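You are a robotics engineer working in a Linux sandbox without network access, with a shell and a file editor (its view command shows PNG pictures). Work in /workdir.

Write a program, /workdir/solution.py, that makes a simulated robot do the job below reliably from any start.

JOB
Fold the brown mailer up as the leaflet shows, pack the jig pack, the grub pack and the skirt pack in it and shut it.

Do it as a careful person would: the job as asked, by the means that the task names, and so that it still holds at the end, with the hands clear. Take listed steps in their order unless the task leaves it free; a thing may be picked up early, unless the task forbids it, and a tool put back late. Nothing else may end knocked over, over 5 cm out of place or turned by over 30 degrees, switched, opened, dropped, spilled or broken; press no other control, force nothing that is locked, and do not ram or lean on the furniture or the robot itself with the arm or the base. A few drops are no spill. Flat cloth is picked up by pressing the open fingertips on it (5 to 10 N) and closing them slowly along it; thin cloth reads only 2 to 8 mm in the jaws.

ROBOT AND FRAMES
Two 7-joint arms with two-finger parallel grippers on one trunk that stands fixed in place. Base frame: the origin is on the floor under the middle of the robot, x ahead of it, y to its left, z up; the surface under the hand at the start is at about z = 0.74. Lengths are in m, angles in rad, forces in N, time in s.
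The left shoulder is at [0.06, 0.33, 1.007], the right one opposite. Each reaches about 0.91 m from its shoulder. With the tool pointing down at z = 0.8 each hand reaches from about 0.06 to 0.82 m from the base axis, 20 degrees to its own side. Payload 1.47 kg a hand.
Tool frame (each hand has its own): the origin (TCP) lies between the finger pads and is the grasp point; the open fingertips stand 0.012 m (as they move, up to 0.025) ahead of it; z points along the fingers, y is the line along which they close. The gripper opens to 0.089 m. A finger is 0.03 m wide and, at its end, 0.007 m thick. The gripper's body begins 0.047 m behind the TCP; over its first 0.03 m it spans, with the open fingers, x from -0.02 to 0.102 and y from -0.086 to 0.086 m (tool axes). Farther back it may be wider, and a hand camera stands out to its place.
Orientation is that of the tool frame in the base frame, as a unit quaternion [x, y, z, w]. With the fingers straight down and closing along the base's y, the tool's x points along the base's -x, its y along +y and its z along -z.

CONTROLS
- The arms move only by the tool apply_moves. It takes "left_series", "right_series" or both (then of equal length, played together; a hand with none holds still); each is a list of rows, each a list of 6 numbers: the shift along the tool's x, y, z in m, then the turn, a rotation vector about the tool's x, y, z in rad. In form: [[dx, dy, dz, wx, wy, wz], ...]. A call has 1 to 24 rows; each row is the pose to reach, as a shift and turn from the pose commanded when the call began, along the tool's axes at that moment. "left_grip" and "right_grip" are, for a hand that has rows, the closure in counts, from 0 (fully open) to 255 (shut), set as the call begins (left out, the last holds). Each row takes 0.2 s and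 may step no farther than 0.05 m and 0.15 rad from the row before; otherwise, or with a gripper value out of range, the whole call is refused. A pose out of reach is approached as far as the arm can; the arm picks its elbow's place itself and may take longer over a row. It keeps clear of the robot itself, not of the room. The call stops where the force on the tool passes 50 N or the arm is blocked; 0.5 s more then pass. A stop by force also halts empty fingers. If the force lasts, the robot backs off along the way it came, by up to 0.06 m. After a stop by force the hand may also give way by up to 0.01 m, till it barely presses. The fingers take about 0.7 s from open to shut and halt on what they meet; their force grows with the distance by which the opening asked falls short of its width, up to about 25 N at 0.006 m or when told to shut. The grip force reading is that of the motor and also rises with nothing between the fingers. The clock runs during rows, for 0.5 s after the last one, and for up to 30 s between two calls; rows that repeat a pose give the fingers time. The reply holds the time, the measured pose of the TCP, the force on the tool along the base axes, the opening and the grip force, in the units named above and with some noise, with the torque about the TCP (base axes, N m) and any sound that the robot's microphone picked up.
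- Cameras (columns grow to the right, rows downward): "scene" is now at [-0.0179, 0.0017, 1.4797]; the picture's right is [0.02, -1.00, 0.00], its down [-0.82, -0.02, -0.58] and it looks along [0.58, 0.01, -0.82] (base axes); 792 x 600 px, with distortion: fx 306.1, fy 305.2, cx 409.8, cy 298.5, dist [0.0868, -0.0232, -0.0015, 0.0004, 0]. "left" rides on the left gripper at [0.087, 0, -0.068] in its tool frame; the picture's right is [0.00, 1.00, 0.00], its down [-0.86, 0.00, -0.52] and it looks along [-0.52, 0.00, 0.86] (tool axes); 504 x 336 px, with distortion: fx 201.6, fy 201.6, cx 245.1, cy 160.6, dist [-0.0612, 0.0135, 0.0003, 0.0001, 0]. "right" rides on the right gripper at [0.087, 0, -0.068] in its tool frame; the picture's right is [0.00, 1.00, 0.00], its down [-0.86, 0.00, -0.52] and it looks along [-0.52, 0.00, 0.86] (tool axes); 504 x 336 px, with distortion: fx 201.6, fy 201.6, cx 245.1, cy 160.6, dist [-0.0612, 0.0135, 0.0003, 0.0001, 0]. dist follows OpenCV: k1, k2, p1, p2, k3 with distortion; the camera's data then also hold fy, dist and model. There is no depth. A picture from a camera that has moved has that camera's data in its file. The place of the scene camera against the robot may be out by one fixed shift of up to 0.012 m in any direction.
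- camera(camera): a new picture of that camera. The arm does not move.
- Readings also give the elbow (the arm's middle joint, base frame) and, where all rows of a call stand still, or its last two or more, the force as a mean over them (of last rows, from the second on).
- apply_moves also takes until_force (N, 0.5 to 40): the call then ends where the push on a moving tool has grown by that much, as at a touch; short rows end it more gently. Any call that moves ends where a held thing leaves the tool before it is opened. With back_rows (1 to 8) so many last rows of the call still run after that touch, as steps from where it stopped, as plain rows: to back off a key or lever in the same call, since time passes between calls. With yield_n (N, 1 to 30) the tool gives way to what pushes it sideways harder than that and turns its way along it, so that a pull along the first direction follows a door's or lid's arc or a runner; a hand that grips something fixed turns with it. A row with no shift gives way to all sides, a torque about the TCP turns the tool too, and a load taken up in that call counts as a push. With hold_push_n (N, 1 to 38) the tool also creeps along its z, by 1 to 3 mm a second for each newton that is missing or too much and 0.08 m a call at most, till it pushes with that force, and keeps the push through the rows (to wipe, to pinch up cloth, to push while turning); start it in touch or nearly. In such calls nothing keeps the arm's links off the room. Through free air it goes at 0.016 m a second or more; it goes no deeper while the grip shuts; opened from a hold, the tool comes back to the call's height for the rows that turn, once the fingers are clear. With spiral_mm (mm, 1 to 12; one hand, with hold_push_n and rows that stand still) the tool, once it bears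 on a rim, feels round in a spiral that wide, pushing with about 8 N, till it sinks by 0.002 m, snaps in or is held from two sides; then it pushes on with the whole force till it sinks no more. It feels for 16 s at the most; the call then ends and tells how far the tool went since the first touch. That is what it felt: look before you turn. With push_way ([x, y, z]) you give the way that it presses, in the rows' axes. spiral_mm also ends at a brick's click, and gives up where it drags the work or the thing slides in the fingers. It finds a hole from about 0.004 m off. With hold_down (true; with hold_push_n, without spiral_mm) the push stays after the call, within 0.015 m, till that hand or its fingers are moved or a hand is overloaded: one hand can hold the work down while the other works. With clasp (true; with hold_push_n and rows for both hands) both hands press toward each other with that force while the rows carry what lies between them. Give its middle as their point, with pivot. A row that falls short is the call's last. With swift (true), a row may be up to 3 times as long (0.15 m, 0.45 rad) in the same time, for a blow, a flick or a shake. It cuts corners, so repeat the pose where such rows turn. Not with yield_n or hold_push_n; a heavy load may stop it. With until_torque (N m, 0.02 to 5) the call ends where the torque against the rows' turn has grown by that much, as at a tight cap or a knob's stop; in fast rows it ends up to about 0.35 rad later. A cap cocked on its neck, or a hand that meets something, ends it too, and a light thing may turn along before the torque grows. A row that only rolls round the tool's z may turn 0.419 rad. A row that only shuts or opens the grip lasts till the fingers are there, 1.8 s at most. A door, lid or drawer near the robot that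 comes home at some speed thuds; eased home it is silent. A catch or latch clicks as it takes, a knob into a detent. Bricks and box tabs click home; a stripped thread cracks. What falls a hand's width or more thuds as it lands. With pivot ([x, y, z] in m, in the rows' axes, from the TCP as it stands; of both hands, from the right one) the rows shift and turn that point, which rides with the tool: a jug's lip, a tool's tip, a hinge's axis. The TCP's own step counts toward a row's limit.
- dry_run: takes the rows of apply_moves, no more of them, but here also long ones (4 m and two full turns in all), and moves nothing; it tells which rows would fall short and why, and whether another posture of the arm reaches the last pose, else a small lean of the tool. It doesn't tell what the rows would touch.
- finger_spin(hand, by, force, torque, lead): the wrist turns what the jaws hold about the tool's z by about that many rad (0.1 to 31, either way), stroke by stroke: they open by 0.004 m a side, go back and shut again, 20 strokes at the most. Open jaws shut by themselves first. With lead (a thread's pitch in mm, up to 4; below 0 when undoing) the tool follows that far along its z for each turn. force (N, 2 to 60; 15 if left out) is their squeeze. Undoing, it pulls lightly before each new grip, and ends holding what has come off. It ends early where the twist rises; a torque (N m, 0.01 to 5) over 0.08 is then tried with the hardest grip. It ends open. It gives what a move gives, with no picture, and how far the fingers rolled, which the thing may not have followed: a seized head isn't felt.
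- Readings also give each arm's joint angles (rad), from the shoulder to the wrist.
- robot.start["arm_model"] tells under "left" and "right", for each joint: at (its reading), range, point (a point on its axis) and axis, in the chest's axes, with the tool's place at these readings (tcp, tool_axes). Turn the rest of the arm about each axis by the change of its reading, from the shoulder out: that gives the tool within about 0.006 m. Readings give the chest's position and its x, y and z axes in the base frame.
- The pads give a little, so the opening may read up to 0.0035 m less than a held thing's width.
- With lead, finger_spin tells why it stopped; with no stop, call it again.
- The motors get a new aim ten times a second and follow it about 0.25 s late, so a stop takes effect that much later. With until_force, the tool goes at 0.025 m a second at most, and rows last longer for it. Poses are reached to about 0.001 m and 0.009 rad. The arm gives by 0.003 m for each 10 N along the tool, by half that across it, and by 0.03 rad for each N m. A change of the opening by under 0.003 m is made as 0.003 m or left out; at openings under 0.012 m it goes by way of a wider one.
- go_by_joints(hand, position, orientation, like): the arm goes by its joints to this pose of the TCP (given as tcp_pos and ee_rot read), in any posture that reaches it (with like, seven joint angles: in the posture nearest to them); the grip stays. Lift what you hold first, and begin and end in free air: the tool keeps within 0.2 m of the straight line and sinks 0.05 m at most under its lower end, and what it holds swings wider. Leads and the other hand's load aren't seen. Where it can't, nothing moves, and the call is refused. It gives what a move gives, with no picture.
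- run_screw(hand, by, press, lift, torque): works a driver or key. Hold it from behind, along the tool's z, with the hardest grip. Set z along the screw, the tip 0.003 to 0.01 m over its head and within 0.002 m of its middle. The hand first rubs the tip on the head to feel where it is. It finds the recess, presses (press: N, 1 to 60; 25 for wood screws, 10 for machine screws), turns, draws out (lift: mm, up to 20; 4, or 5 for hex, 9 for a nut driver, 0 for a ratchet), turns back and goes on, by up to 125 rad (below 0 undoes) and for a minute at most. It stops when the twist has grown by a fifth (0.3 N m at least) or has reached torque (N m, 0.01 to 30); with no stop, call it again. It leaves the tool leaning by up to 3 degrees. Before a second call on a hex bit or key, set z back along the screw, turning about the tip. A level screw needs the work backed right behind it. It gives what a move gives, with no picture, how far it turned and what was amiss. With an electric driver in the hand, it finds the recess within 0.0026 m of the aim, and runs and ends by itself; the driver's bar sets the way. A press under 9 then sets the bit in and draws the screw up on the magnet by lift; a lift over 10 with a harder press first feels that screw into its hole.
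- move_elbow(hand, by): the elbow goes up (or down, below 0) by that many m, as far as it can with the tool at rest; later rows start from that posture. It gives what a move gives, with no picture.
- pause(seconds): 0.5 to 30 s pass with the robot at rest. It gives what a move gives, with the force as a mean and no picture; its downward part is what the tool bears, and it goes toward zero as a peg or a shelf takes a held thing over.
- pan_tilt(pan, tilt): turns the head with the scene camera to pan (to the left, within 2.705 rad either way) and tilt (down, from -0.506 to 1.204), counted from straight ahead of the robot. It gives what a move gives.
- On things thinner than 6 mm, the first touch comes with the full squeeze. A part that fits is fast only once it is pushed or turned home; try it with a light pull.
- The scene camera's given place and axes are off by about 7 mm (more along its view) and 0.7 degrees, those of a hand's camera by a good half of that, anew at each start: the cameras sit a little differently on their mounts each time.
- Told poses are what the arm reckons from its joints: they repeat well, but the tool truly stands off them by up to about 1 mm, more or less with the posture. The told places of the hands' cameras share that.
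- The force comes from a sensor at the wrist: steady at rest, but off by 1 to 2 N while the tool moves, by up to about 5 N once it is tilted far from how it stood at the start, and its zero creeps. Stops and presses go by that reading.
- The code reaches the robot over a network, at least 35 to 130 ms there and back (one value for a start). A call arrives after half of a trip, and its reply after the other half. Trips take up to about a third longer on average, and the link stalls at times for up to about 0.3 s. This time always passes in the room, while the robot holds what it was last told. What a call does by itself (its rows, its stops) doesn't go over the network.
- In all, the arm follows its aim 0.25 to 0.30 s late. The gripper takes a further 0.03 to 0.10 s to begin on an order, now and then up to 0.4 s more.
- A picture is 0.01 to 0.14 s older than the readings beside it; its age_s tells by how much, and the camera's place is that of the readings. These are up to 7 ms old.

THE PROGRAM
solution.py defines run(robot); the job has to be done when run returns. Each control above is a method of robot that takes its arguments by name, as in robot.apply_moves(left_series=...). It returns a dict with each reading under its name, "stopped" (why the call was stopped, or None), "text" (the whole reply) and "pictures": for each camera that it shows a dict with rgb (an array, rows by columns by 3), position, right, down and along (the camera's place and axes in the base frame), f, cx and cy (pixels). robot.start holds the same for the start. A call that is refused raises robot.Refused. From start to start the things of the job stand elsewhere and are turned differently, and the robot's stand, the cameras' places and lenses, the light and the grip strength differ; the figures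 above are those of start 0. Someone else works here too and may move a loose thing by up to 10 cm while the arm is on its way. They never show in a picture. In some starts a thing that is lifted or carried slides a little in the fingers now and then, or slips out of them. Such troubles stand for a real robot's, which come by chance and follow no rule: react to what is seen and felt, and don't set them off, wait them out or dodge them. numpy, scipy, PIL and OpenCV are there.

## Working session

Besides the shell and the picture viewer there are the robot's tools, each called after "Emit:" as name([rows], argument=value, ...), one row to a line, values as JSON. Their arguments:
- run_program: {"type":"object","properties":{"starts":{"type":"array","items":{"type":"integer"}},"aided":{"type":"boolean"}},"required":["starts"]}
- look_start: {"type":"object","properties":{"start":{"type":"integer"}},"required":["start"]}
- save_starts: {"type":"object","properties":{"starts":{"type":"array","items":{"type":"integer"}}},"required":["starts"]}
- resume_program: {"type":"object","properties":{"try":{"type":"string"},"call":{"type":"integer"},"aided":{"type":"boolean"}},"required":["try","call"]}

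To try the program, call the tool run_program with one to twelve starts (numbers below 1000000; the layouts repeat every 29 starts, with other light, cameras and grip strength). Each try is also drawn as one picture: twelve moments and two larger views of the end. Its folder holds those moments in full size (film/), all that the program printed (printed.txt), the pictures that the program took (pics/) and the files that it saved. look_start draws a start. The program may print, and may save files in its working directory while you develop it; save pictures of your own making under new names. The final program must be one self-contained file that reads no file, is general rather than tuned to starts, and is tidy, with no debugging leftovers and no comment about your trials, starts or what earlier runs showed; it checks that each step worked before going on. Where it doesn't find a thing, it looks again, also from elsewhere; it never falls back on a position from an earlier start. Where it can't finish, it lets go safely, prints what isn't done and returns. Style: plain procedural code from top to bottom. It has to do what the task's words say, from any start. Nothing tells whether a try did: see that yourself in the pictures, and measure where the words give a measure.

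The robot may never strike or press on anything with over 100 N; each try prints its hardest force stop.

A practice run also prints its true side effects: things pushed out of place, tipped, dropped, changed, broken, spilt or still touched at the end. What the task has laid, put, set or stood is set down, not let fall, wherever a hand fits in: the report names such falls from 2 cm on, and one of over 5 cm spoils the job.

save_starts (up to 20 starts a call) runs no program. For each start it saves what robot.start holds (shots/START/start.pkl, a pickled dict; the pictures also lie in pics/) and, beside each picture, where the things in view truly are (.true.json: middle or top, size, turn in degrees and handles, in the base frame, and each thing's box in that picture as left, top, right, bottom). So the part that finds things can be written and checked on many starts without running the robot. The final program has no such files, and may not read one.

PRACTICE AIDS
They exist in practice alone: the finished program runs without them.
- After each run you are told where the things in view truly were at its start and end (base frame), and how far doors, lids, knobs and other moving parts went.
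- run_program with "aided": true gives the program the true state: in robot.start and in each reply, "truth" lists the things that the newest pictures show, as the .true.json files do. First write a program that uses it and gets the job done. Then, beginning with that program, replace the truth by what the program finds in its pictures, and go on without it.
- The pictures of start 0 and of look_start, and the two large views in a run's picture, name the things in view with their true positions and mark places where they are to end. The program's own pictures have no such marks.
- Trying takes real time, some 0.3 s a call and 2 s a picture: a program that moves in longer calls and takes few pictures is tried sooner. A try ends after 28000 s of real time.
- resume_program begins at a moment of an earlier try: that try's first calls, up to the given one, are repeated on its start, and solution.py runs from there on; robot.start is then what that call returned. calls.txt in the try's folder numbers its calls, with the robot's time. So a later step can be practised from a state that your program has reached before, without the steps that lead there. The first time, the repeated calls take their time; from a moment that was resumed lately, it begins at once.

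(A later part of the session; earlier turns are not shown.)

Emit:
resume_program(try="066_start101", call=436, aided=true)

```text
start 101: the program ran to its end; ended at 789 s after 112 calls; force stops 0; side effects: none; picture: runs/067_start101/film.png
truly, at the start (base frame, m): brown mailer middle [0.602, 0.224, 0.741], turned -144.0 degrees; jig pack middle [0.506, -0.274, 0.76], turned -84.0 degrees; brown mailer inside top [0.604, 0.221, 0.743], turned -144.0 degrees; grub pack middle [0.585, -0.261, 0.76], turned -81.0 degrees; skirt pack middle [0.664, -0.248, 0.76], turned -77.0 degrees; brown mailer right front ear middle [0.433, 0.228, 0.741], turned to -0.0 degrees (shut 90.0, open 0.0); brown mailer right outer wall middle [0.484, 0.14, 0.741], turned to 0.0 degrees (shut 90.0, open 0.0); brown mailer right wall top middle [0.451, 0.117, 0.741], turned to 0.0 degrees (shut 90.0, open 0.0); brown mailer right inner wall middle [0.42, 0.094, 0.741], turned to 0.0 degrees (shut 90.0, open 0.0); brown mailer front wall middle [0.542, 0.308, 0.741], turned to 0.0 degrees (shut 90.0, open 0.0); brown mailer right back ear middle [0.551, 0.063, 0.741], turned to 0.0 degrees (shut 90.0, open 0.0); brown mailer back wall middle [0.662, 0.14, 0.741], turned to -0.0 degrees (shut 90.0, open 0.0); brown mailer left front ear middle [0.653, 0.385, 0.741], turned to -0.0 degrees (shut 90.0, open 0.0); brown mailer right lid wing middle [0.62, -0.015, 0.741], turned to 0.0 degrees (shut 90.0, open 0.0); brown mailer left outer wall middle [0.72, 0.308, 0.741], turned to 0.0 degrees (shut 90.0, open 0.0); order board middle [0.585, -0.261, 0.746], turned -81.0 degrees
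truly, at the end (base frame, m): brown mailer middle [0.459, 0.149, 0.741], turned -90.0 degrees; jig pack middle [0.467, 0.207, 0.751], turned 0.0 degrees; brown mailer inside top [0.463, 0.149, 0.743], turned -90.0 degrees; grub pack middle [0.466, 0.091, 0.751], turned 0.0 degrees; skirt pack middle [0.466, 0.149, 0.751], turned 0.0 degrees; brown mailer right lid wing middle [0.525, 0.024, 0.88], turned to 1.0 degrees (shut 90.0, open 0.0); brown mailer left lid wing middle [0.526, 0.273, 0.88], turned to 0.1 degrees (shut 90.0, open 0.0); brown mailer tuck flap middle [0.526, 0.149, 0.977], turned to 0.0 degrees (shut 90.0, open 0.0); brown mailer right wall top middle [0.459, 0.044, 0.815], turned to 81.3 degrees (shut 90.0, open 0.0); brown mailer lid middle [0.526, 0.149, 0.879], turned to 0.1 degrees (shut 90.0, open 0.0); brown mailer left wall top middle [0.459, 0.254, 0.815], turned to 83.5 degrees (shut 90.0, open 0.0); brown mailer right outer wall middle [0.459, 0.04, 0.778], turned to 89.7 degrees (shut 90.0, open 0.0); brown mailer right inner wall middle [0.459, 0.047, 0.78], turned to 98.1 degrees (shut 90.0, open 0.0); brown mailer left outer wall middle [0.459, 0.257, 0.778], turned to 89.7 degrees (shut 90.0, open 0.0); brown mailer left inner wall middle [0.459, 0.25, 0.779], turned to 95.9 degrees (shut 90.0, open 0.0); brown mailer back wall middle [0.526, 0.149, 0.778], turned to 89.8 degrees (shut 90.0, open 0.0)
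truly, parts that move: brown mailer right front ear turns from 90 (shut) to 0 (open) degrees: -0 at the start, -18 to 164.8 on the way, 89.6 at the end; brown mailer right outer wall turns from 90 (shut) to 0 (open) degrees: 0 at the start, -2.1 to 90.2 on the way, 89.7 at the end; brown mailer right wall top turns from 90 (shut) to 0 (open) degrees: 0 at the start, -0.6 to 98 on the way, 81.3 at the end; brown mailer right inner wall turns from 90 (shut) to 0 (open) degrees: 0 at the start, -0.4 to 109.5 on the way, 98.1 at the end; brown mailer front wall turns from 90 (shut) to 0 (open) degrees: 0 at the start, 0 to 143.1 on the way, 90.1 at the end; brown mailer right back ear turns from 90 (shut) to 0 (open) degrees: 0 at the start, -0.4 to 153.8 on the way, 89.6 at the end; brown mailer back wall turns from 90 (shut) to 0 (open) degrees: -0 at the start, -0.3 to 134.4 on the way, 89.8 at the end; brown mailer left front ear turns from 90 (shut) to 0 (open) degrees: -0 at the start, -18 to 163 on the way, 89.6 at the end
```

```bash
cd /workdir; cut -c1-200 runs/067_start101/log.txt; cd dev; python final.py; cp ../solution.py solution_067.py
```

```text
659.0 #436 resumed elbowL[0.08 0.33 1.3 ] elbowR[ 0.12 -0.3   1.3 ]
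662.7 #443 fit 698 597 0.027 bro(0.459,0.149,0.741,0,0) jig(0.008,0.058,0.011,0,0) gru(0.007,-0.059,0.011,0,0) ski(0.719,-0.234,0.755,-78,17) RLW=1 RWT=81 LWT=84 ROW=90 RIW=98 RBE=90 RFE=90 LOW=90 LIW
662.7 #443 seen [0.2, 0.0, -0.1]  
668.7 #446 pack seen (array([ 0.7205, -0.2332,  0.76  ]), np.float64(102.26478142900702)) ord(0.585,-0.261,0.746,-81,0) FW=90 elbowR[ 0.29 -0.28  1.19]
673.3 #449 sink [-0.2  -0.01  0.4 ] 
674.7 #450 sink [-0.16 -0.05  0.35] 
675.9 #451 sink [-0.06 -0.06  0.18] 
677.1 #452 sink [-0.08 -0.19  0.24] 
678.9 #454 pack gripped 0.04 [-0.7 -0.2  2. ] False ski(0.723,-0.234,0.754,-80,17)
682.3 #458 pack seen (array([ 0.7243, -0.233 ,  0.76  ]), np.float64(100.78430723039628)) 
687.0 #461 sink [0.18 0.13 0.22] 
688.4 #462 sink [0.13 0.08 0.25] 
689.6 #463 sink [0.  0.1 3.7] ski(0.723,-0.234,0.754,-80,16)
690.8 #464 sink [-1.2 -0.2  7.7] 
690.8 #464 pack gripped 0.0673 [-1.4 -0.2  7.8] True 
693.1 #466 draw clear [0.04 0.36 0.03] [ 1.   0.2 -0. ] ski(0.723,-0.234,0.754,-80,17)
695.9 #467 pushed off [-0.26  0.02  0.35] ski(0.73,-0.233,0.748,-81,0) elbowR[ 0.35 -0.27  1.05]
699.1 #471 pack seen (array([ 0.7292, -0.2283,  0.76  ]), np.float64(98.97264132719728)) elbowR[ 0.3  -0.28  1.18]
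701.4 #476 unmoved [0. 0. 0.] 
720.0 #491 dragged [-1.8 -0.4  4.9] ski(0.766,-0.226,0.748,-82,0)
725.0 #496 pack seen (array([ 0.7663, -0.2273,  0.748 ]), np.float64(98.47113930525349)) ski(0.765,-0.226,0.748,-82,0)
727.2 #499 pack seen (array([ 0.766 , -0.2276,  0.748 ]), np.float64(98.27589464458119)) 
731.9 #502 sink [-0.27 -0.07  0.17] ski(0.758,-0.323,0.748,-82,0)
733.2 #503 sink [-0.1  -0.19 -0.02] 
734.4 #504 sink [-0.06 -0.11  0.13] 
735.6 #505 sink [-0.31 -0.17  0.21] 
737.0 #506 pack gripped 0.04 [-0.28  0.1   0.15] False 
740.4 #510 pack seen (array([ 0.7583, -0.3235,  0.748 ]), np.float64(98.65252805518689)) 
742.6 #513 pack seen (array([ 0.7585, -0.3247,  0.748 ]), np.float64(98.53075898191378)) 
747.3 #516 sink [-0.07 -0.07  0.21] 
748.7 #517 sink [-0.17  0.07  0.05] 
749.9 #518 sink [-0.23  0.1   0.17] 
751.1 #519 sink [-0.38  0.2   0.31] 
753.0 #520 pack gripped 0.0455 [-0.14 -0.12  0.13] False ski(0.758,-0.323,0.749,-81,0)
758.1 #524 near end 0.035 ski(0.458,-0.13,0.901,-45,0) elbowR[ 0.08 -0.29  1.3 ]
760.3 #525 pack over 0.0455 [-0.4  0.5  0.1] ski(-0.023,0.0,0.152,0,0) elbowR[ 0.25 -0.24  1.22]
761.4 #529 unmoved [0. 0. 0.] 
765.6 #532 sink [-0.11  0.02  0.16] ski(0.007,0.0,0.037,0,0)
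767.0 #533 sink [ 0.03 -0.23  0.44] ski(0.007,-0.001,0.024,0,0)
768.1 #534 sink [-0.  -0.3  2. ] ski(0.007,0.0,0.014,0,0)
768.1 #534 pack down 0.0455 [-0.2 -0.1  1.5] 
775.6 #539 packs {'jig': (np.float32(0.135), np.float32(0.0)), 'grub': (np.float32(0.098), np.float32(0.0)), 'skirt': (np.float32(0.174), np.float32(0.0))} ski(0.007,0.0,0.011,0,0)
788.4 #548 fit 687 597 0.037 LFE=90 elbowR[ 0.12 -0.3   1.3 ]
788.4 #548 seen [0.2, 0.2, -0.0]  
788.4 #548 DONE pack the skirt pack 
788.4 #548 packed 
real 1214 s
unused globals {'run'}
1489 lines; longest 140 over 140: []
```

Emit:
run_program(starts=[90,91,92,93,94,95,96,97,98,99,100,102], aided=false)

```text
start 90: the program ran to its end; ended at 817 s after 550 calls; force stops 0; side effects: none; picture: runs/068_start90/film.png
truly, at the start (base frame, m): brown mailer middle [0.526, 0.17, 0.741], turned -90.0 degrees; jig pack middle [0.634, -0.324, 0.76], turned 13.0 degrees; brown mailer inside top [0.53, 0.17, 0.743], turned -90.0 degrees; grub pack middle [0.612, -0.248, 0.76], turned 17.0 degrees; skirt pack middle [0.589, -0.171, 0.76], turned 20.0 degrees; order board middle [0.612, -0.248, 0.746], turned 17.0 degrees; brown mailer front wall middle [0.423, 0.17, 0.741], turned to 0.0 degrees (shut 90.0, open 0.0); brown mailer right front ear middle [0.424, 0.035, 0.741], turned to -0.0 degrees (shut 90.0, open 0.0); brown mailer right outer wall middle [0.526, 0.025, 0.741], turned to 0.0 degrees (shut 90.0, open 0.0); brown mailer right wall top middle [0.526, -0.015, 0.741], turned to 0.0 degrees (shut 90.0, open 0.0); brown mailer left front ear middle [0.424, 0.305, 0.741], turned to -0.0 degrees (shut 90.0, open 0.0); brown mailer back wall middle [0.629, 0.17, 0.741], turned to -0.0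 degrees (shut 90.0, open 0.0); brown mailer right inner wall middle [0.526, -0.054, 0.741], turned to 0.0 degrees (shut 90.0, open 0.0); brown mailer right back ear middle [0.628, 0.035, 0.741], turned to 0.0 degrees (shut 90.0, open 0.0); brown mailer left outer wall middle [0.526, 0.315, 0.741], turned to 0.0 degrees (shut 90.0, open 0.0); brown mailer left wall top middle [0.526, 0.355, 0.741], turned to 0.0 degrees (shut 90.0, open 0.0)
truly, at the end (base frame, m): brown mailer right wall top middle [0.471, 0.043, 0.815], turned to 84.2 degrees (shut 90.0, open 0.0); brown mailer left wall top middle [0.475, 0.254, 0.815], turned to 85.0 degrees (shut 90.0, open 0.0); brown mailer right lid wing middle [0.471, 0.051, 0.785], turned to 89.2 degrees (shut 90.0, open 0.0); brown mailer right outer wall middle [0.471, 0.04, 0.778], turned to 89.7 degrees (shut 90.0, open 0.0); brown mailer right inner wall middle [0.471, 0.047, 0.779], turned to 95.2 degrees (shut 90.0, open 0.0); brown mailer left lid wing middle [0.476, 0.246, 0.785], turned to 89.2 degrees (shut 90.0, open 0.0); brown mailer left outer wall middle [0.475, 0.257, 0.778], turned to 89.6 degrees (shut 90.0, open 0.0); brown mailer left inner wall middle [0.475, 0.25, 0.779], turned to 94.4 degrees (shut 90.0, open 0.0); brown mailer lid middle [0.473, 0.148, 0.812], turned to 90.9 degrees (shut 90.0, open 0.0); brown mailer back wall middle [0.539, 0.147, 0.778], turned to 91.0 degrees (shut 90.0, open 0.0); brown mailer front wall middle [0.406, 0.15, 0.778], turned to 89.5 degrees (shut 90.0, open 0.0); order board middle [0.612, -0.248, 0.746], turned 17.0 degrees
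truly, parts that move: brown mailer front wall turns from 90 (shut) to 0 (open) degrees: 0 at the start, 0 to 142.2 on the way, 89.5 at the end; brown mailer right front ear turns from 90 (shut) to 0 (open) degrees: -0 at the start, -14.9 to 163.3 on the way, 89.6 at the end; brown mailer right outer wall turns from 90 (shut) to 0 (open) degrees: 0 at the start, -2.3 to 90.3 on the way, 89.7 at the end; brown mailer right wall top turns from 90 (shut) to 0 (open) degrees: 0 at the start, -0.3 to 98.8 on the way, 84.2 at the end; brown mailer left front ear turns from 90 (shut) to 0 (open) degrees: -0 at the start, -14.9 to 162.7 on the way, 89.6 at the end; brown mailer back wall turns from 90 (shut) to 0 (open) degrees: -0 at the start, -0 to 139.2 on the way, 91 at the end; brown mailer right inner wall turns from 90 (shut) to 0 (open) degrees: 0 at the start, -0.1 to 109 on the way, 95.2 at the end; brown mailer right back ear turns from 90 (shut) to 0 (open) degrees: 0 at the start, -6.8 to 154.8 on the way, 89.6 at the end
The mailer is folded, packed and shut.

start 91: the program ran to its end; ended at 841 s after 561 calls; force stops 0; side effects: none; picture: runs/068_start91/film.png
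truly, at the start (base frame, m): brown mailer middle [0.512, 0.138, 0.741], turned -90.0 degrees; jig pack middle [0.586, -0.203, 0.76], turned 172.0 degrees; brown mailer inside top [0.516, 0.138, 0.743], turned -90.0 degrees; grub pack middle [0.58, -0.283, 0.76], turned 175.0 degrees; skirt pack middle [0.573, -0.363, 0.76], turned 178.0 degrees; brown mailer front wall middle [0.409, 0.139, 0.741], turned to 0.0 degrees (shut 90.0, open 0.0); brown mailer right front ear middle [0.409, 0.004, 0.741], turned to -0.0 degrees (shut 90.0, open 0.0); brown mailer right outer wall middle [0.511, -0.007, 0.741], turned to 0.0 degrees (shut 90.0, open 0.0); order board middle [0.58, -0.283, 0.746], turned 175.0 degrees; brown mailer right wall top middle [0.51, -0.047, 0.741], turned to 0.0 degrees (shut 90.0, open 0.0); brown mailer back wall middle [0.615, 0.137, 0.741], turned to -0.0 degrees (shut 90.0, open 0.0); brown mailer right back ear middle [0.613, 0.002, 0.741], turned to 0.0 degrees (shut 90.0, open 0.0); brown mailer right inner wall middle [0.51, -0.086, 0.741], turned to 0.0 degrees (shut 90.0, open 0.0); brown mailer left front ear middle [0.411, 0.274, 0.741], turned to -0.0 degrees (shut 90.0, open 0.0); brown mailer left outer wall middle [0.513, 0.283, 0.741], turned to 0.0 degrees (shut 90.0, open 0.0); brown mailer left wall top middle [0.513, 0.323, 0.741], turned to 0.0 degrees (shut 90.0, open 0.0)
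truly, at the end (base frame, m): brown mailer right wall top middle [0.466, 0.047, 0.815], turned to 84.0 degrees (shut 90.0, open 0.0); brown mailer left wall top middle [0.477, 0.257, 0.815], turned to 83.7 degrees (shut 90.0, open 0.0); brown mailer right lid wing middle [0.467, 0.054, 0.784], turned to 89.2 degrees (shut 90.0, open 0.0); brown mailer right outer wall middle [0.466, 0.043, 0.778], turned to 89.7 degrees (shut 90.0, open 0.0); brown mailer right inner wall middle [0.466, 0.05, 0.779], turned to 95.4 degrees (shut 90.0, open 0.0); brown mailer left lid wing middle [0.477, 0.249, 0.784], turned to 89.2 degrees (shut 90.0, open 0.0); brown mailer left outer wall middle [0.477, 0.26, 0.778], turned to 89.7 degrees (shut 90.0, open 0.0); brown mailer left inner wall middle [0.477, 0.253, 0.779], turned to 95.8 degrees (shut 90.0, open 0.0); brown mailer lid middle [0.472, 0.152, 0.812], turned to 91.4 degrees (shut 90.0, open 0.0); brown mailer back wall middle [0.537, 0.148, 0.778], turned to 91.0 degrees (shut 90.0, open 0.0); brown mailer front wall middle [0.405, 0.155, 0.778], turned to 89.5 degrees (shut 90.0, open 0.0); order board middle [0.58, -0.283, 0.746], turned 175.0 degrees
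truly, parts that move: brown mailer front wall turns from 90 (shut) to 0 (open) degrees: 0 at the start, 0 to 142.3 on the way, 89.5 at the end; brown mailer right front ear turns from 90 (shut) to 0 (open) degrees: -0 at the start, -14.9 to 162.7 on the way, 89.6 at the end; brown mailer right outer wall turns from 90 (shut) to 0 (open) degrees: 0 at the start, -1.9 to 90.3 on the way, 89.7 at the end; brown mailer right wall top turns from 90 (shut) to 0 (open) degrees: 0 at the start, -0.2 to 98.8 on the way, 84 at the end; brown mailer back wall turns from 90 (shut) to 0 (open) degrees: -0 at the start, -0 to 141.1 on the way, 91 at the end; brown mailer right back ear turns from 90 (shut) to 0 (open) degrees: 0 at the start, -10.7 to 155.4 on the way, 89.6 at the end; brown mailer right inner wall turns from 90 (shut) to 0 (open) degrees: 0 at the start, -0.1 to 109.2 on the way, 95.4 at the end; brown mailer left front ear turns from 90 (shut) to 0 (open) degrees: -0 at the start, -14.9 to 159.7 on the way, 89.6 at the end
The mailer is folded, packed and shut.

start 92: the program ran to its end; ended at 839 s after 548 calls; force stops 0; side effects: none; picture: runs/068_start92/film.png
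truly, at the start (base frame, m): brown mailer middle [0.426, 0.17, 0.741], turned -90.0 degrees; jig pack middle [0.594, -0.285, 0.76], turned 54.0 degrees; brown mailer inside top [0.43, 0.17, 0.743], turned -90.0 degrees; grub pack middle [0.527, -0.242, 0.76], turned 57.0 degrees; skirt pack middle [0.46, -0.198, 0.76], turned 60.0 degrees; order board middle [0.527, -0.242, 0.746], turned 57.0 degrees; brown mailer right inner wall middle [0.426, -0.054, 0.741], turned to 0.0 degrees (shut 90.0, open 0.0); brown mailer right wall top middle [0.426, -0.015, 0.741], turned to 0.0 degrees (shut 90.0, open 0.0); brown mailer right outer wall middle [0.426, 0.025, 0.741], turned to 0.0 degrees (shut 90.0, open 0.0); brown mailer front wall middle [0.323, 0.17, 0.741], turned to 0.0 degrees (shut 90.0, open 0.0); brown mailer right front ear middle [0.324, 0.035, 0.741], turned to -0.0 degrees (shut 90.0, open 0.0); brown mailer right back ear middle [0.528, 0.035, 0.741], turned to 0.0 degrees (shut 90.0, open 0.0); brown mailer back wall middle [0.529, 0.17, 0.741], turned to -0.0 degrees (shut 90.0, open 0.0); brown mailer left front ear middle [0.324, 0.305, 0.741], turned to -0.0 degrees (shut 90.0, open 0.0); brown mailer left outer wall middle [0.426, 0.315, 0.741], turned to 0.0 degrees (shut 90.0, open 0.0); brown mailer right lid wing middle [0.631, 0.045, 0.741], turned to 0.0 degrees (shut 90.0, open 0.0)
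truly, at the end (base frame, m): brown mailer right wall top middle [0.471, 0.045, 0.815], turned to 83.5 degrees (shut 90.0, open 0.0); brown mailer left wall top middle [0.479, 0.256, 0.815], turned to 83.4 degrees (shut 90.0, open 0.0); brown mailer right lid wing middle [0.472, 0.053, 0.785], turned to 89.2 degrees (shut 90.0, open 0.0); brown mailer right outer wall middle [0.471, 0.042, 0.778], turned to 89.7 degrees (shut 90.0, open 0.0); brown mailer right inner wall middle [0.471, 0.049, 0.779], turned to 95.9 degrees (shut 90.0, open 0.0); brown mailer left lid wing middle [0.479, 0.248, 0.785], turned to 89.2 degrees (shut 90.0, open 0.0); brown mailer left outer wall middle [0.479, 0.259, 0.778], turned to 89.7 degrees (shut 90.0, open 0.0); brown mailer left inner wall middle [0.479, 0.252, 0.779], turned to 96.0 degrees (shut 90.0, open 0.0); brown mailer lid middle [0.475, 0.151, 0.812], turned to 90.9 degrees (shut 90.0, open 0.0); brown mailer back wall middle [0.541, 0.148, 0.778], turned to 91.0 degrees (shut 90.0, open 0.0); brown mailer front wall middle [0.408, 0.153, 0.778], turned to 89.5 degrees (shut 90.0, open 0.0); order board middle [0.527, -0.242, 0.746], turned 57.0 degrees; blue t-shirt middle [0.654, 0.687, 0.77], its own corners (two of the hem, then the upper outer ends) [[0.688, 0.8, 0.743], [0.596, 0.692, 0.742], [0.611, 0.678, 0.754], [0.729, 0.726, 0.741]], the middle of its top edge [0.625, 0.624, 0.745], 19% lying open
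truly, parts that move: brown mailer right inner wall turns from 90 (shut) to 0 (open) degrees: 0 at the start, -0.1 to 109.3 on the way, 95.9 at the end; brown mailer right wall top turns from 90 (shut) to 0 (open) degrees: 0 at the start, -0.3 to 98.5 on the way, 83.5 at the end; brown mailer right outer wall turns from 90 (shut) to 0 (open) degrees: 0 at the start, -2.3 to 90.2 on the way, 89.7 at the end; brown mailer front wall turns from 90 (shut) to 0 (open) degrees: 0 at the start, 0 to 141.3 on the way, 89.5 at the end; brown mailer right front ear turns from 90 (shut) to 0 (open) degrees: -0 at the start, -12.9 to 163.4 on the way, 89.6 at the end; brown mailer right back ear turns from 90 (shut) to 0 (open) degrees: 0 at the start, -15.7 to 156.6 on the way, 89.6 at the end; brown mailer back wall turns from 90 (shut) to 0 (open) degrees: -0 at the start, -0 to 143.2 on the way, 91 at the end; brown mailer left front ear turns from 90 (shut) to 0 (open) degrees: -0 at the start, -12.9 to 161.7 on the way, 89.6 at the end
The mailer is folded, packed and shut.

start 93: the program ran to its end; ended at 850 s after 566 calls; force stops 0; side effects: none; picture: runs/068_start93/film.png
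truly, at the start (base frame, m): brown mailer middle [0.476, 0.12, 0.741], turned -90.0 degrees; jig pack middle [0.438, -0.393, 0.76], turned 8.0 degrees; brown mailer inside top [0.48, 0.12, 0.743], turned -90.0 degrees; grub pack middle [0.423, -0.315, 0.76], turned 11.0 degrees; skirt pack middle [0.407, -0.236, 0.76], turned 14.0 degrees; order board middle [0.423, -0.315, 0.746], turned 11.0 degrees; brown mailer back wall middle [0.579, 0.12, 0.741], turned to -0.0 degrees (shut 90.0, open 0.0); brown mailer right back ear middle [0.578, -0.015, 0.741], turned to 0.0 degrees (shut 90.0, open 0.0); brown mailer right outer wall middle [0.476, -0.025, 0.741], turned to 0.0 degrees (shut 90.0, open 0.0); brown mailer right wall top middle [0.476, -0.065, 0.741], turned to 0.0 degrees (shut 90.0, open 0.0); brown mailer front wall middle [0.373, 0.12, 0.741], turned to 0.0 degrees (shut 90.0, open 0.0); brown mailer lid middle [0.68, 0.12, 0.741], turned to 0.0 degrees (shut 90.0, open 0.0); brown mailer right front ear middle [0.374, -0.015, 0.741], turned to -0.0 degrees (shut 90.0, open 0.0); brown mailer right lid wing middle [0.681, -0.005, 0.741], turned to 0.0 degrees (shut 90.0, open 0.0); brown mailer left back ear middle [0.578, 0.255, 0.741], turned to 0.0 degrees (shut 90.0, open 0.0); brown mailer right inner wall middle [0.476, -0.104, 0.741], turned to 0.0 degrees (shut 90.0, open 0.0)
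truly, at the end (base frame, m): brown mailer right wall top middle [0.472, 0.048, 0.815], turned to 83.5 degrees (shut 90.0, open 0.0); brown mailer left wall top middle [0.481, 0.258, 0.815], turned to 84.9 degrees (shut 90.0, open 0.0); brown mailer right lid wing middle [0.473, 0.055, 0.785], turned to 89.2 degrees (shut 90.0, open 0.0); brown mailer right outer wall middle [0.472, 0.044, 0.778], turned to 89.7 degrees (shut 90.0, open 0.0); brown mailer right inner wall middle [0.472, 0.051, 0.779], turned to 95.9 degrees (shut 90.0, open 0.0); brown mailer left lid wing middle [0.481, 0.25, 0.785], turned to 89.2 degrees (shut 90.0, open 0.0); brown mailer left outer wall middle [0.481, 0.261, 0.778], turned to 89.6 degrees (shut 90.0, open 0.0); brown mailer left inner wall middle [0.481, 0.254, 0.779], turned to 94.5 degrees (shut 90.0, open 0.0); brown mailer lid middle [0.477, 0.153, 0.812], turned to 90.9 degrees (shut 90.0, open 0.0); brown mailer back wall middle [0.542, 0.15, 0.778], turned to 91.0 degrees (shut 90.0, open 0.0); brown mailer front wall middle [0.41, 0.156, 0.778], turned to 89.5 degrees (shut 90.0, open 0.0); order board middle [0.423, -0.315, 0.746], turned 11.0 degrees; blue t-shirt middle [0.704, 0.637, 0.77], its own corners (two of the hem, then the upper outer ends) [[0.738, 0.75, 0.743], [0.646, 0.642, 0.742], [0.661, 0.628, 0.754], [0.779, 0.676, 0.741]], the middle of its top edge [0.675, 0.574, 0.745], 19% lying open
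truly, parts that move: brown mailer back wall turns from 90 (shut) to 0 (open) degrees: -0 at the start, -0 to 140.1 on the way, 91 at the end; brown mailer right back ear turns from 90 (shut) to 0 (open) degrees: 0 at the start, -8.5 to 155.7 on the way, 89.6 at the end; brown mailer right outer wall turns from 90 (shut) to 0 (open) degrees: 0 at the start, -2.1 to 90.3 on the way, 89.7 at the end; brown mailer right wall top turns from 90 (shut) to 0 (open) degrees: 0 at the start, -0.5 to 98.8 on the way, 83.5 at the end; brown mailer front wall turns from 90 (shut) to 0 (open) degrees: 0 at the start, 0 to 143.1 on the way, 89.5 at the end; brown mailer lid turns from 90 (shut) to 0 (open) degrees: 0 at the start, -0.8 to 91.5 on the way, 90.9 at the end; brown mailer right front ear turns from 90 (shut) to 0 (open) degrees: -0 at the start, -17.8 to 161.3 on the way, 89.6 at the end; brown mailer right lid wing turns from 90 (shut) to 0 (open) degrees: 0 at the start, 0 to 95.5 on the way, 89.2 at the end
The mailer is folded, packed and shut.

start 94: the program ran to its end; ended at 846 s after 545 calls; force stops 0; side effects: none; picture: runs/068_start94/film.png
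truly, at the start (base frame, m): brown mailer middle [0.526, 0.17, 0.741], turned -90.0 degrees; jig pack middle [0.586, -0.326, 0.76], turned -15.0 degrees; brown mailer inside top [0.53, 0.17, 0.743], turned -90.0 degrees; grub pack middle [0.602, -0.248, 0.76], turned -12.0 degrees; skirt pack middle [0.619, -0.17, 0.76], turned -9.0 degrees; brown mailer front wall middle [0.423, 0.17, 0.741], turned to 0.0 degrees (shut 90.0, open 0.0); brown mailer left front ear middle [0.424, 0.305, 0.741], turned to -0.0 degrees (shut 90.0, open 0.0); brown mailer right inner wall middle [0.526, -0.054, 0.741], turned to 0.0 degrees (shut 90.0, open 0.0); brown mailer right front ear middle [0.424, 0.035, 0.741], turned to -0.0 degrees (shut 90.0, open 0.0); brown mailer left outer wall middle [0.526, 0.315, 0.741], turned to 0.0 degrees (shut 90.0, open 0.0); brown mailer right wall top middle [0.526, -0.015, 0.741], turned to 0.0 degrees (shut 90.0, open 0.0); order board middle [0.602, -0.248, 0.746], turned -12.0 degrees; brown mailer right outer wall middle [0.526, 0.025, 0.741], turned to 0.0 degrees (shut 90.0, open 0.0); brown mailer left wall top middle [0.526, 0.355, 0.741], turned to 0.0 degrees (shut 90.0, open 0.0); brown mailer back wall middle [0.629, 0.17, 0.741], turned to -0.0 degrees (shut 90.0, open 0.0); brown mailer left inner wall middle [0.526, 0.394, 0.741], turned to 0.0 degrees (shut 90.0, open 0.0)
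truly, at the end (base frame, m): brown mailer right wall top middle [0.47, 0.048, 0.815], turned to 83.0 degrees (shut 90.0, open 0.0); brown mailer left wall top middle [0.478, 0.258, 0.815], turned to 84.3 degrees (shut 90.0, open 0.0); brown mailer right lid wing middle [0.472, 0.056, 0.784], turned to 89.2 degrees (shut 90.0, open 0.0); brown mailer right outer wall middle [0.47, 0.044, 0.778], turned to 89.7 degrees (shut 90.0, open 0.0); brown mailer right inner wall middle [0.471, 0.052, 0.779], turned to 96.4 degrees (shut 90.0, open 0.0); brown mailer left lid wing middle [0.478, 0.25, 0.784], turned to 89.2 degrees (shut 90.0, open 0.0); brown mailer left outer wall middle [0.478, 0.261, 0.778], turned to 89.7 degrees (shut 90.0, open 0.0); brown mailer left inner wall middle [0.478, 0.254, 0.779], turned to 95.1 degrees (shut 90.0, open 0.0); brown mailer lid middle [0.474, 0.153, 0.812], turned to 91.4 degrees (shut 90.0, open 0.0); brown mailer back wall middle [0.54, 0.151, 0.778], turned to 91.0 degrees (shut 90.0, open 0.0); brown mailer front wall middle [0.407, 0.155, 0.778], turned to 89.4 degrees (shut 90.0, open 0.0); order board middle [0.602, -0.248, 0.746], turned -12.0 degrees
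truly, parts that move: brown mailer front wall turns from 90 (shut) to 0 (open) degrees: 0 at the start, 0 to 141.2 on the way, 89.4 at the end; brown mailer left front ear turns from 90 (shut) to 0 (open) degrees: -0 at the start, -12.8 to 162.8 on the way, 89.6 at the end; brown mailer right inner wall turns from 90 (shut) to 0 (open) degrees: 0 at the start, -0.2 to 109.6 on the way, 96.4 at the end; brown mailer right front ear turns from 90 (shut) to 0 (open) degrees: -0 at the start, -12.8 to 165.3 on the way, 89.6 at the end; brown mailer left outer wall turns from 90 (shut) to 0 (open) degrees: 0 at the start, 0 to 90 on the way, 89.7 at the end; brown mailer right wall top turns from 90 (shut) to 0 (open) degrees: 0 at the start, -0.4 to 98.9 on the way, 83 at the end; brown mailer right outer wall turns from 90 (shut) to 0 (open) degrees: 0 at the start, -2.2 to 90.3 on the way, 89.7 at the end; brown mailer left wall top turns from 90 (shut) to 0 (open) degrees: 0 at the start, 0 to 98.2 on the way, 84.3 at the end
The mailer is folded, packed and shut.

start 95: the program ran to its end; ended at 840 s after 543 calls; force stops 0; side effects: none; picture: runs/068_start95/film.png
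truly, at the start (base frame, m): brown mailer middle [0.526, 0.17, 0.741], turned -90.0 degrees; jig pack middle [0.52, -0.334, 0.76], turned 21.0 degrees; brown mailer inside top [0.53, 0.17, 0.743], turned -90.0 degrees; grub pack middle [0.486, -0.261, 0.76], turned 25.0 degrees; skirt pack middle [0.453, -0.188, 0.76], turned 28.0 degrees; brown mailer front wall middle [0.423, 0.17, 0.741], turned to 0.0 degrees (shut 90.0, open 0.0); order board middle [0.486, -0.261, 0.746], turned 25.0 degrees; brown mailer right front ear middle [0.424, 0.035, 0.741], turned to -0.0 degrees (shut 90.0, open 0.0); brown mailer left front ear middle [0.424, 0.305, 0.741], turned to -0.0 degrees (shut 90.0, open 0.0); brown mailer right outer wall middle [0.526, 0.025, 0.741], turned to 0.0 degrees (shut 90.0, open 0.0); brown mailer left outer wall middle [0.526, 0.315, 0.741], turned to 0.0 degrees (shut 90.0, open 0.0); brown mailer back wall middle [0.629, 0.17, 0.741], turned to -0.0 degrees (shut 90.0, open 0.0); brown mailer right wall top middle [0.526, -0.015, 0.741], turned to 0.0 degrees (shut 90.0, open 0.0); brown mailer left wall top middle [0.526, 0.355, 0.741], turned to 0.0 degrees (shut 90.0, open 0.0); brown mailer right inner wall middle [0.526, -0.054, 0.741], turned to 0.0 degrees (shut 90.0, open 0.0); brown mailer right back ear middle [0.628, 0.035, 0.741], turned to 0.0 degrees (shut 90.0, open 0.0)
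truly, at the end (base frame, m): brown mailer right wall top middle [0.469, 0.043, 0.815], turned to 83.8 degrees (shut 90.0, open 0.0); brown mailer left wall top middle [0.472, 0.253, 0.815], turned to 84.1 degrees (shut 90.0, open 0.0); brown mailer right lid wing middle [0.47, 0.051, 0.784], turned to 89.2 degrees (shut 90.0, open 0.0); brown mailer right outer wall middle [0.469, 0.04, 0.778], turned to 89.7 degrees (shut 90.0, open 0.0); brown mailer right inner wall middle [0.469, 0.047, 0.779], turned to 95.6 degrees (shut 90.0, open 0.0); brown mailer left lid wing middle [0.472, 0.246, 0.784], turned to 89.2 degrees (shut 90.0, open 0.0); brown mailer left outer wall middle [0.472, 0.257, 0.778], turned to 89.7 degrees (shut 90.0, open 0.0); brown mailer left inner wall middle [0.472, 0.25, 0.779], turned to 95.3 degrees (shut 90.0, open 0.0); brown mailer lid middle [0.47, 0.148, 0.812], turned to 91.4 degrees (shut 90.0, open 0.0); brown mailer back wall middle [0.536, 0.147, 0.778], turned to 91.0 degrees (shut 90.0, open 0.0); brown mailer front wall middle [0.403, 0.149, 0.778], turned to 89.5 degrees (shut 90.0, open 0.0); order board middle [0.486, -0.261, 0.746], turned 25.0 degrees
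truly, parts that move: brown mailer front wall turns from 90 (shut) to 0 (open) degrees: 0 at the start, 0 to 142.5 on the way, 89.5 at the end; brown mailer right front ear turns from 90 (shut) to 0 (open) degrees: -0 at the start, -16.2 to 162.9 on the way, 89.6 at the end; brown mailer left front ear turns from 90 (shut) to 0 (open) degrees: -0 at the start, -16.2 to 164.3 on the way, 89.6 at the end; brown mailer right outer wall turns from 90 (shut) to 0 (open) degrees: 0 at the start, -2.3 to 90.3 on the way, 89.7 at the end; brown mailer left outer wall turns from 90 (shut) to 0 (open) degrees: 0 at the start, 0 to 90 on the way, 89.7 at the end; brown mailer back wall turns from 90 (shut) to 0 (open) degrees: -0 at the start, -0 to 141.7 on the way, 91 at the end; brown mailer right wall top turns from 90 (shut) to 0 (open) degrees: 0 at the start, -0.3 to 98.6 on the way, 83.8 at the end; brown mailer left wall top turns from 90 (shut) to 0 (open) degrees: 0 at the start, 0 to 98.1 on the way, 84.1 at the end
The mailer is folded, packed and shut.

start 96: the program ran to its end; ended at 823 s after 565 calls; force stops 0; side effects: none; picture: runs/068_start96/film.png
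truly, at the start (base frame, m): brown mailer middle [0.573, 0.24, 0.741], turned -78.0 degrees; jig pack middle [0.682, -0.176, 0.76], turned -175.0 degrees; brown mailer inside top [0.577, 0.241, 0.743], turned -78.0 degrees; grub pack middle [0.694, -0.255, 0.76], turned -172.0 degrees; skirt pack middle [0.705, -0.334, 0.76], turned -168.0 degrees; brown mailer front wall middle [0.472, 0.219, 0.741], turned to 0.0 degrees (shut 90.0, open 0.0); brown mailer right front ear middle [0.501, 0.087, 0.741], turned to -0.0 degrees (shut 90.0, open 0.0); brown mailer right outer wall middle [0.602, 0.098, 0.741], turned to 0.0 degrees (shut 90.0, open 0.0); brown mailer right wall top middle [0.61, 0.059, 0.741], turned to 0.0 degrees (shut 90.0, open 0.0); brown mailer left front ear middle [0.446, 0.352, 0.741], turned to -0.0 degrees (shut 90.0, open 0.0); brown mailer right inner wall middle [0.618, 0.021, 0.741], turned to 0.0 degrees (shut 90.0, open 0.0); brown mailer left outer wall middle [0.544, 0.382, 0.741], turned to 0.0 degrees (shut 90.0, open 0.0); brown mailer right back ear middle [0.7, 0.128, 0.741], turned to 0.0 degrees (shut 90.0, open 0.0); brown mailer back wall middle [0.674, 0.261, 0.741], turned to -0.0 degrees (shut 90.0, open 0.0); brown mailer left wall top middle [0.536, 0.421, 0.741], turned to 0.0 degrees (shut 90.0, open 0.0); brown mailer left back ear middle [0.645, 0.393, 0.741], turned to 0.0 degrees (shut 90.0, open 0.0)
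truly, at the end (base frame, m): brown mailer right wall top middle [0.516, 0.043, 0.815], turned to 83.7 degrees (shut 90.0, open 0.0); brown mailer left wall top middle [0.52, 0.253, 0.815], turned to 82.9 degrees (shut 90.0, open 0.0); brown mailer right lid wing middle [0.517, 0.05, 0.784], turned to 89.2 degrees (shut 90.0, open 0.0); brown mailer right outer wall middle [0.516, 0.039, 0.778], turned to 89.7 degrees (shut 90.0, open 0.0); brown mailer right inner wall middle [0.516, 0.046, 0.779], turned to 95.7 degrees (shut 90.0, open 0.0); brown mailer left lid wing middle [0.52, 0.245, 0.784], turned to 89.2 degrees (shut 90.0, open 0.0); brown mailer left outer wall middle [0.52, 0.256, 0.778], turned to 89.7 degrees (shut 90.0, open 0.0); brown mailer left inner wall middle [0.52, 0.249, 0.779], turned to 96.5 degrees (shut 90.0, open 0.0); brown mailer lid middle [0.518, 0.148, 0.812], turned to 91.4 degrees (shut 90.0, open 0.0); brown mailer front wall middle [0.451, 0.149, 0.778], turned to 89.4 degrees (shut 90.0, open 0.0); brown mailer back wall middle [0.584, 0.147, 0.778], turned to 91.0 degrees (shut 90.0, open 0.0); order board middle [0.694, -0.255, 0.746], turned -172.0 degrees
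truly, parts that move: brown mailer front wall turns from 90 (shut) to 0 (open) degrees: 0 at the start, 0 to 143 on the way, 89.4 at the end; brown mailer right front ear turns from 90 (shut) to 0 (open) degrees: -0 at the start, -17.7 to 165.1 on the way, 89.6 at the end; brown mailer right outer wall turns from 90 (shut) to 0 (open) degrees: 0 at the start, -2.3 to 90.3 on the way, 89.7 at the end; brown mailer right wall top turns from 90 (shut) to 0 (open) degrees: 0 at the start, -0.3 to 98 on the way, 83.7 at the end; brown mailer left front ear turns from 90 (shut) to 0 (open) degrees: -0 at the start, -17.7 to 162.5 on the way, 89.6 at the end; brown mailer right inner wall turns from 90 (shut) to 0 (open) degrees: 0 at the start, -0.2 to 109 on the way, 95.7 at the end; brown mailer left outer wall turns from 90 (shut) to 0 (open) degrees: 0 at the start, 0 to 90 on the way, 89.7 at the end; brown mailer right back ear turns from 90 (shut) to 0 (open) degrees: 0 at the start, -12.3 to 155.2 on the way, 89.6 at the end
The mailer is folded, packed and shut.

start 97: the program ran to its end; ended at 819 s after 541 calls; force stops 0; side effects: none; picture: runs/068_start97/film.png
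truly, at the start (base frame, m): brown mailer middle [0.426, 0.17, 0.741], turned -90.0 degrees; jig pack middle [0.546, -0.188, 0.76], turned 98.0 degrees; brown mailer inside top [0.43, 0.17, 0.743], turned -90.0 degrees; grub pack middle [0.467, -0.203, 0.76], turned 101.0 degrees; skirt pack middle [0.389, -0.217, 0.76], turned 104.0 degrees; order board middle [0.467, -0.203, 0.746], turned 101.0 degrees; brown mailer right inner wall middle [0.426, -0.054, 0.741], turned to 0.0 degrees (shut 90.0, open 0.0); brown mailer front wall middle [0.323, 0.17, 0.741], turned to 0.0 degrees (shut 90.0, open 0.0); brown mailer left outer wall middle [0.426, 0.315, 0.741], turned to 0.0 degrees (shut 90.0, open 0.0); brown mailer back wall middle [0.529, 0.17, 0.741], turned to -0.0 degrees (shut 90.0, open 0.0); brown mailer right wall top middle [0.426, -0.015, 0.741], turned to 0.0 degrees (shut 90.0, open 0.0); brown mailer left front ear middle [0.324, 0.305, 0.741], turned to -0.0 degrees (shut 90.0, open 0.0); brown mailer left back ear middle [0.528, 0.305, 0.741], turned to 0.0 degrees (shut 90.0, open 0.0); brown mailer left wall top middle [0.426, 0.355, 0.741], turned to 0.0 degrees (shut 90.0, open 0.0); brown mailer right outer wall middle [0.426, 0.025, 0.741], turned to 0.0 degrees (shut 90.0, open 0.0); brown mailer right front ear middle [0.324, 0.035, 0.741], turned to -0.0 degrees (shut 90.0, open 0.0)
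truly, at the end (base frame, m): brown mailer right wall top middle [0.476, 0.047, 0.815], turned to 82.0 degrees (shut 90.0, open 0.0); brown mailer left wall top middle [0.483, 0.257, 0.815], turned to 84.6 degrees (shut 90.0, open 0.0); brown mailer right lid wing middle [0.477, 0.055, 0.784], turned to 89.2 degrees (shut 90.0, open 0.0); brown mailer right outer wall middle [0.476, 0.044, 0.778], turned to 89.7 degrees (shut 90.0, open 0.0); brown mailer right inner wall middle [0.476, 0.051, 0.779], turned to 97.4 degrees (shut 90.0, open 0.0); brown mailer left lid wing middle [0.483, 0.25, 0.784], turned to 89.2 degrees (shut 90.0, open 0.0); brown mailer left outer wall middle [0.483, 0.261, 0.778], turned to 89.7 degrees (shut 90.0, open 0.0); brown mailer left inner wall middle [0.483, 0.254, 0.779], turned to 94.8 degrees (shut 90.0, open 0.0); brown mailer lid middle [0.48, 0.152, 0.812], turned to 91.5 degrees (shut 90.0, open 0.0); order board middle [0.467, -0.203, 0.746], turned 101.0 degrees; brown mailer back wall middle [0.545, 0.15, 0.778], turned to 91.0 degrees (shut 90.0, open 0.0); brown mailer front wall middle [0.413, 0.154, 0.778], turned to 89.5 degrees (shut 90.0, open 0.0); blue t-shirt middle [0.654, 0.687, 0.77], its own corners (two of the hem, then the upper outer ends) [[0.688, 0.8, 0.743], [0.596, 0.692, 0.742], [0.611, 0.678, 0.754], [0.729, 0.726, 0.741]], the middle of its top edge [0.625, 0.624, 0.745], 19% lying open
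truly, parts that move: brown mailer right inner wall turns from 90 (shut) to 0 (open) degrees: 0 at the start, -0.1 to 109.2 on the way, 97.4 at the end; brown mailer front wall turns from 90 (shut) to 0 (open) degrees: 0 at the start, 0 to 141.5 on the way, 89.5 at the end; brown mailer left outer wall turns from 90 (shut) to 0 (open) degrees: 0 at the start, -0.1 to 90 on the way, 89.7 at the end; brown mailer back wall turns from 90 (shut) to 0 (open) degrees: -0 at the start, -0 to 143.2 on the way, 91 at the end; brown mailer right wall top turns from 90 (shut) to 0 (open) degrees: 0 at the start, -0.3 to 98.6 on the way, 82 at the end; brown mailer left front ear turns from 90 (shut) to 0 (open) degrees: -0 at the start, -13.3 to 160.8 on the way, 89.6 at the end; brown mailer left back ear turns from 90 (shut) to 0 (open) degrees: 0 at the start, -15.6 to 155.7 on the way, 89.6 at the end; brown mailer left wall top turns from 90 (shut) to 0 (open) degrees: 0 at the start, 0 to 98.7 on the way, 84.6 at the end
The mailer is folded, packed and shut.

start 98: the program ran to its end; ended at 867 s after 582 calls; force stops 0; side effects: none; picture: runs/068_start98/film.png
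truly, at the start (base frame, m): brown mailer middle [0.459, 0.086, 0.741], turned -60.0 degrees; jig pack middle [0.32, -0.223, 0.76], turned -107.0 degrees; brown mailer inside top [0.462, 0.088, 0.743], turned -60.0 degrees; grub pack middle [0.398, -0.241, 0.76], turned -103.0 degrees; skirt pack middle [0.475, -0.26, 0.76], turned -100.0 degrees; brown mailer back wall middle [0.548, 0.138, 0.741], turned to -0.0 degrees (shut 90.0, open 0.0); order board middle [0.398, -0.241, 0.746], turned -103.0 degrees; brown mailer left outer wall middle [0.386, 0.211, 0.741], turned to 0.0 degrees (shut 90.0, open 0.0); brown mailer front wall middle [0.37, 0.034, 0.741], turned to 0.0 degrees (shut 90.0, open 0.0); brown mailer left back ear middle [0.478, 0.254, 0.741], turned to 0.0 degrees (shut 90.0, open 0.0); brown mailer left front ear middle [0.303, 0.151, 0.741], turned to -0.0 degrees (shut 90.0, open 0.0); brown mailer left wall top middle [0.365, 0.246, 0.741], turned to 0.0 degrees (shut 90.0, open 0.0); brown mailer right outer wall middle [0.532, -0.039, 0.741], turned to 0.0 degrees (shut 90.0, open 0.0); brown mailer left inner wall middle [0.345, 0.279, 0.741], turned to 0.0 degrees (shut 90.0, open 0.0); brown mailer right back ear middle [0.615, 0.021, 0.741], turned to 0.0 degrees (shut 90.0, open 0.0); brown mailer lid middle [0.635, 0.19, 0.741], turned to 0.0 degrees (shut 90.0, open 0.0)
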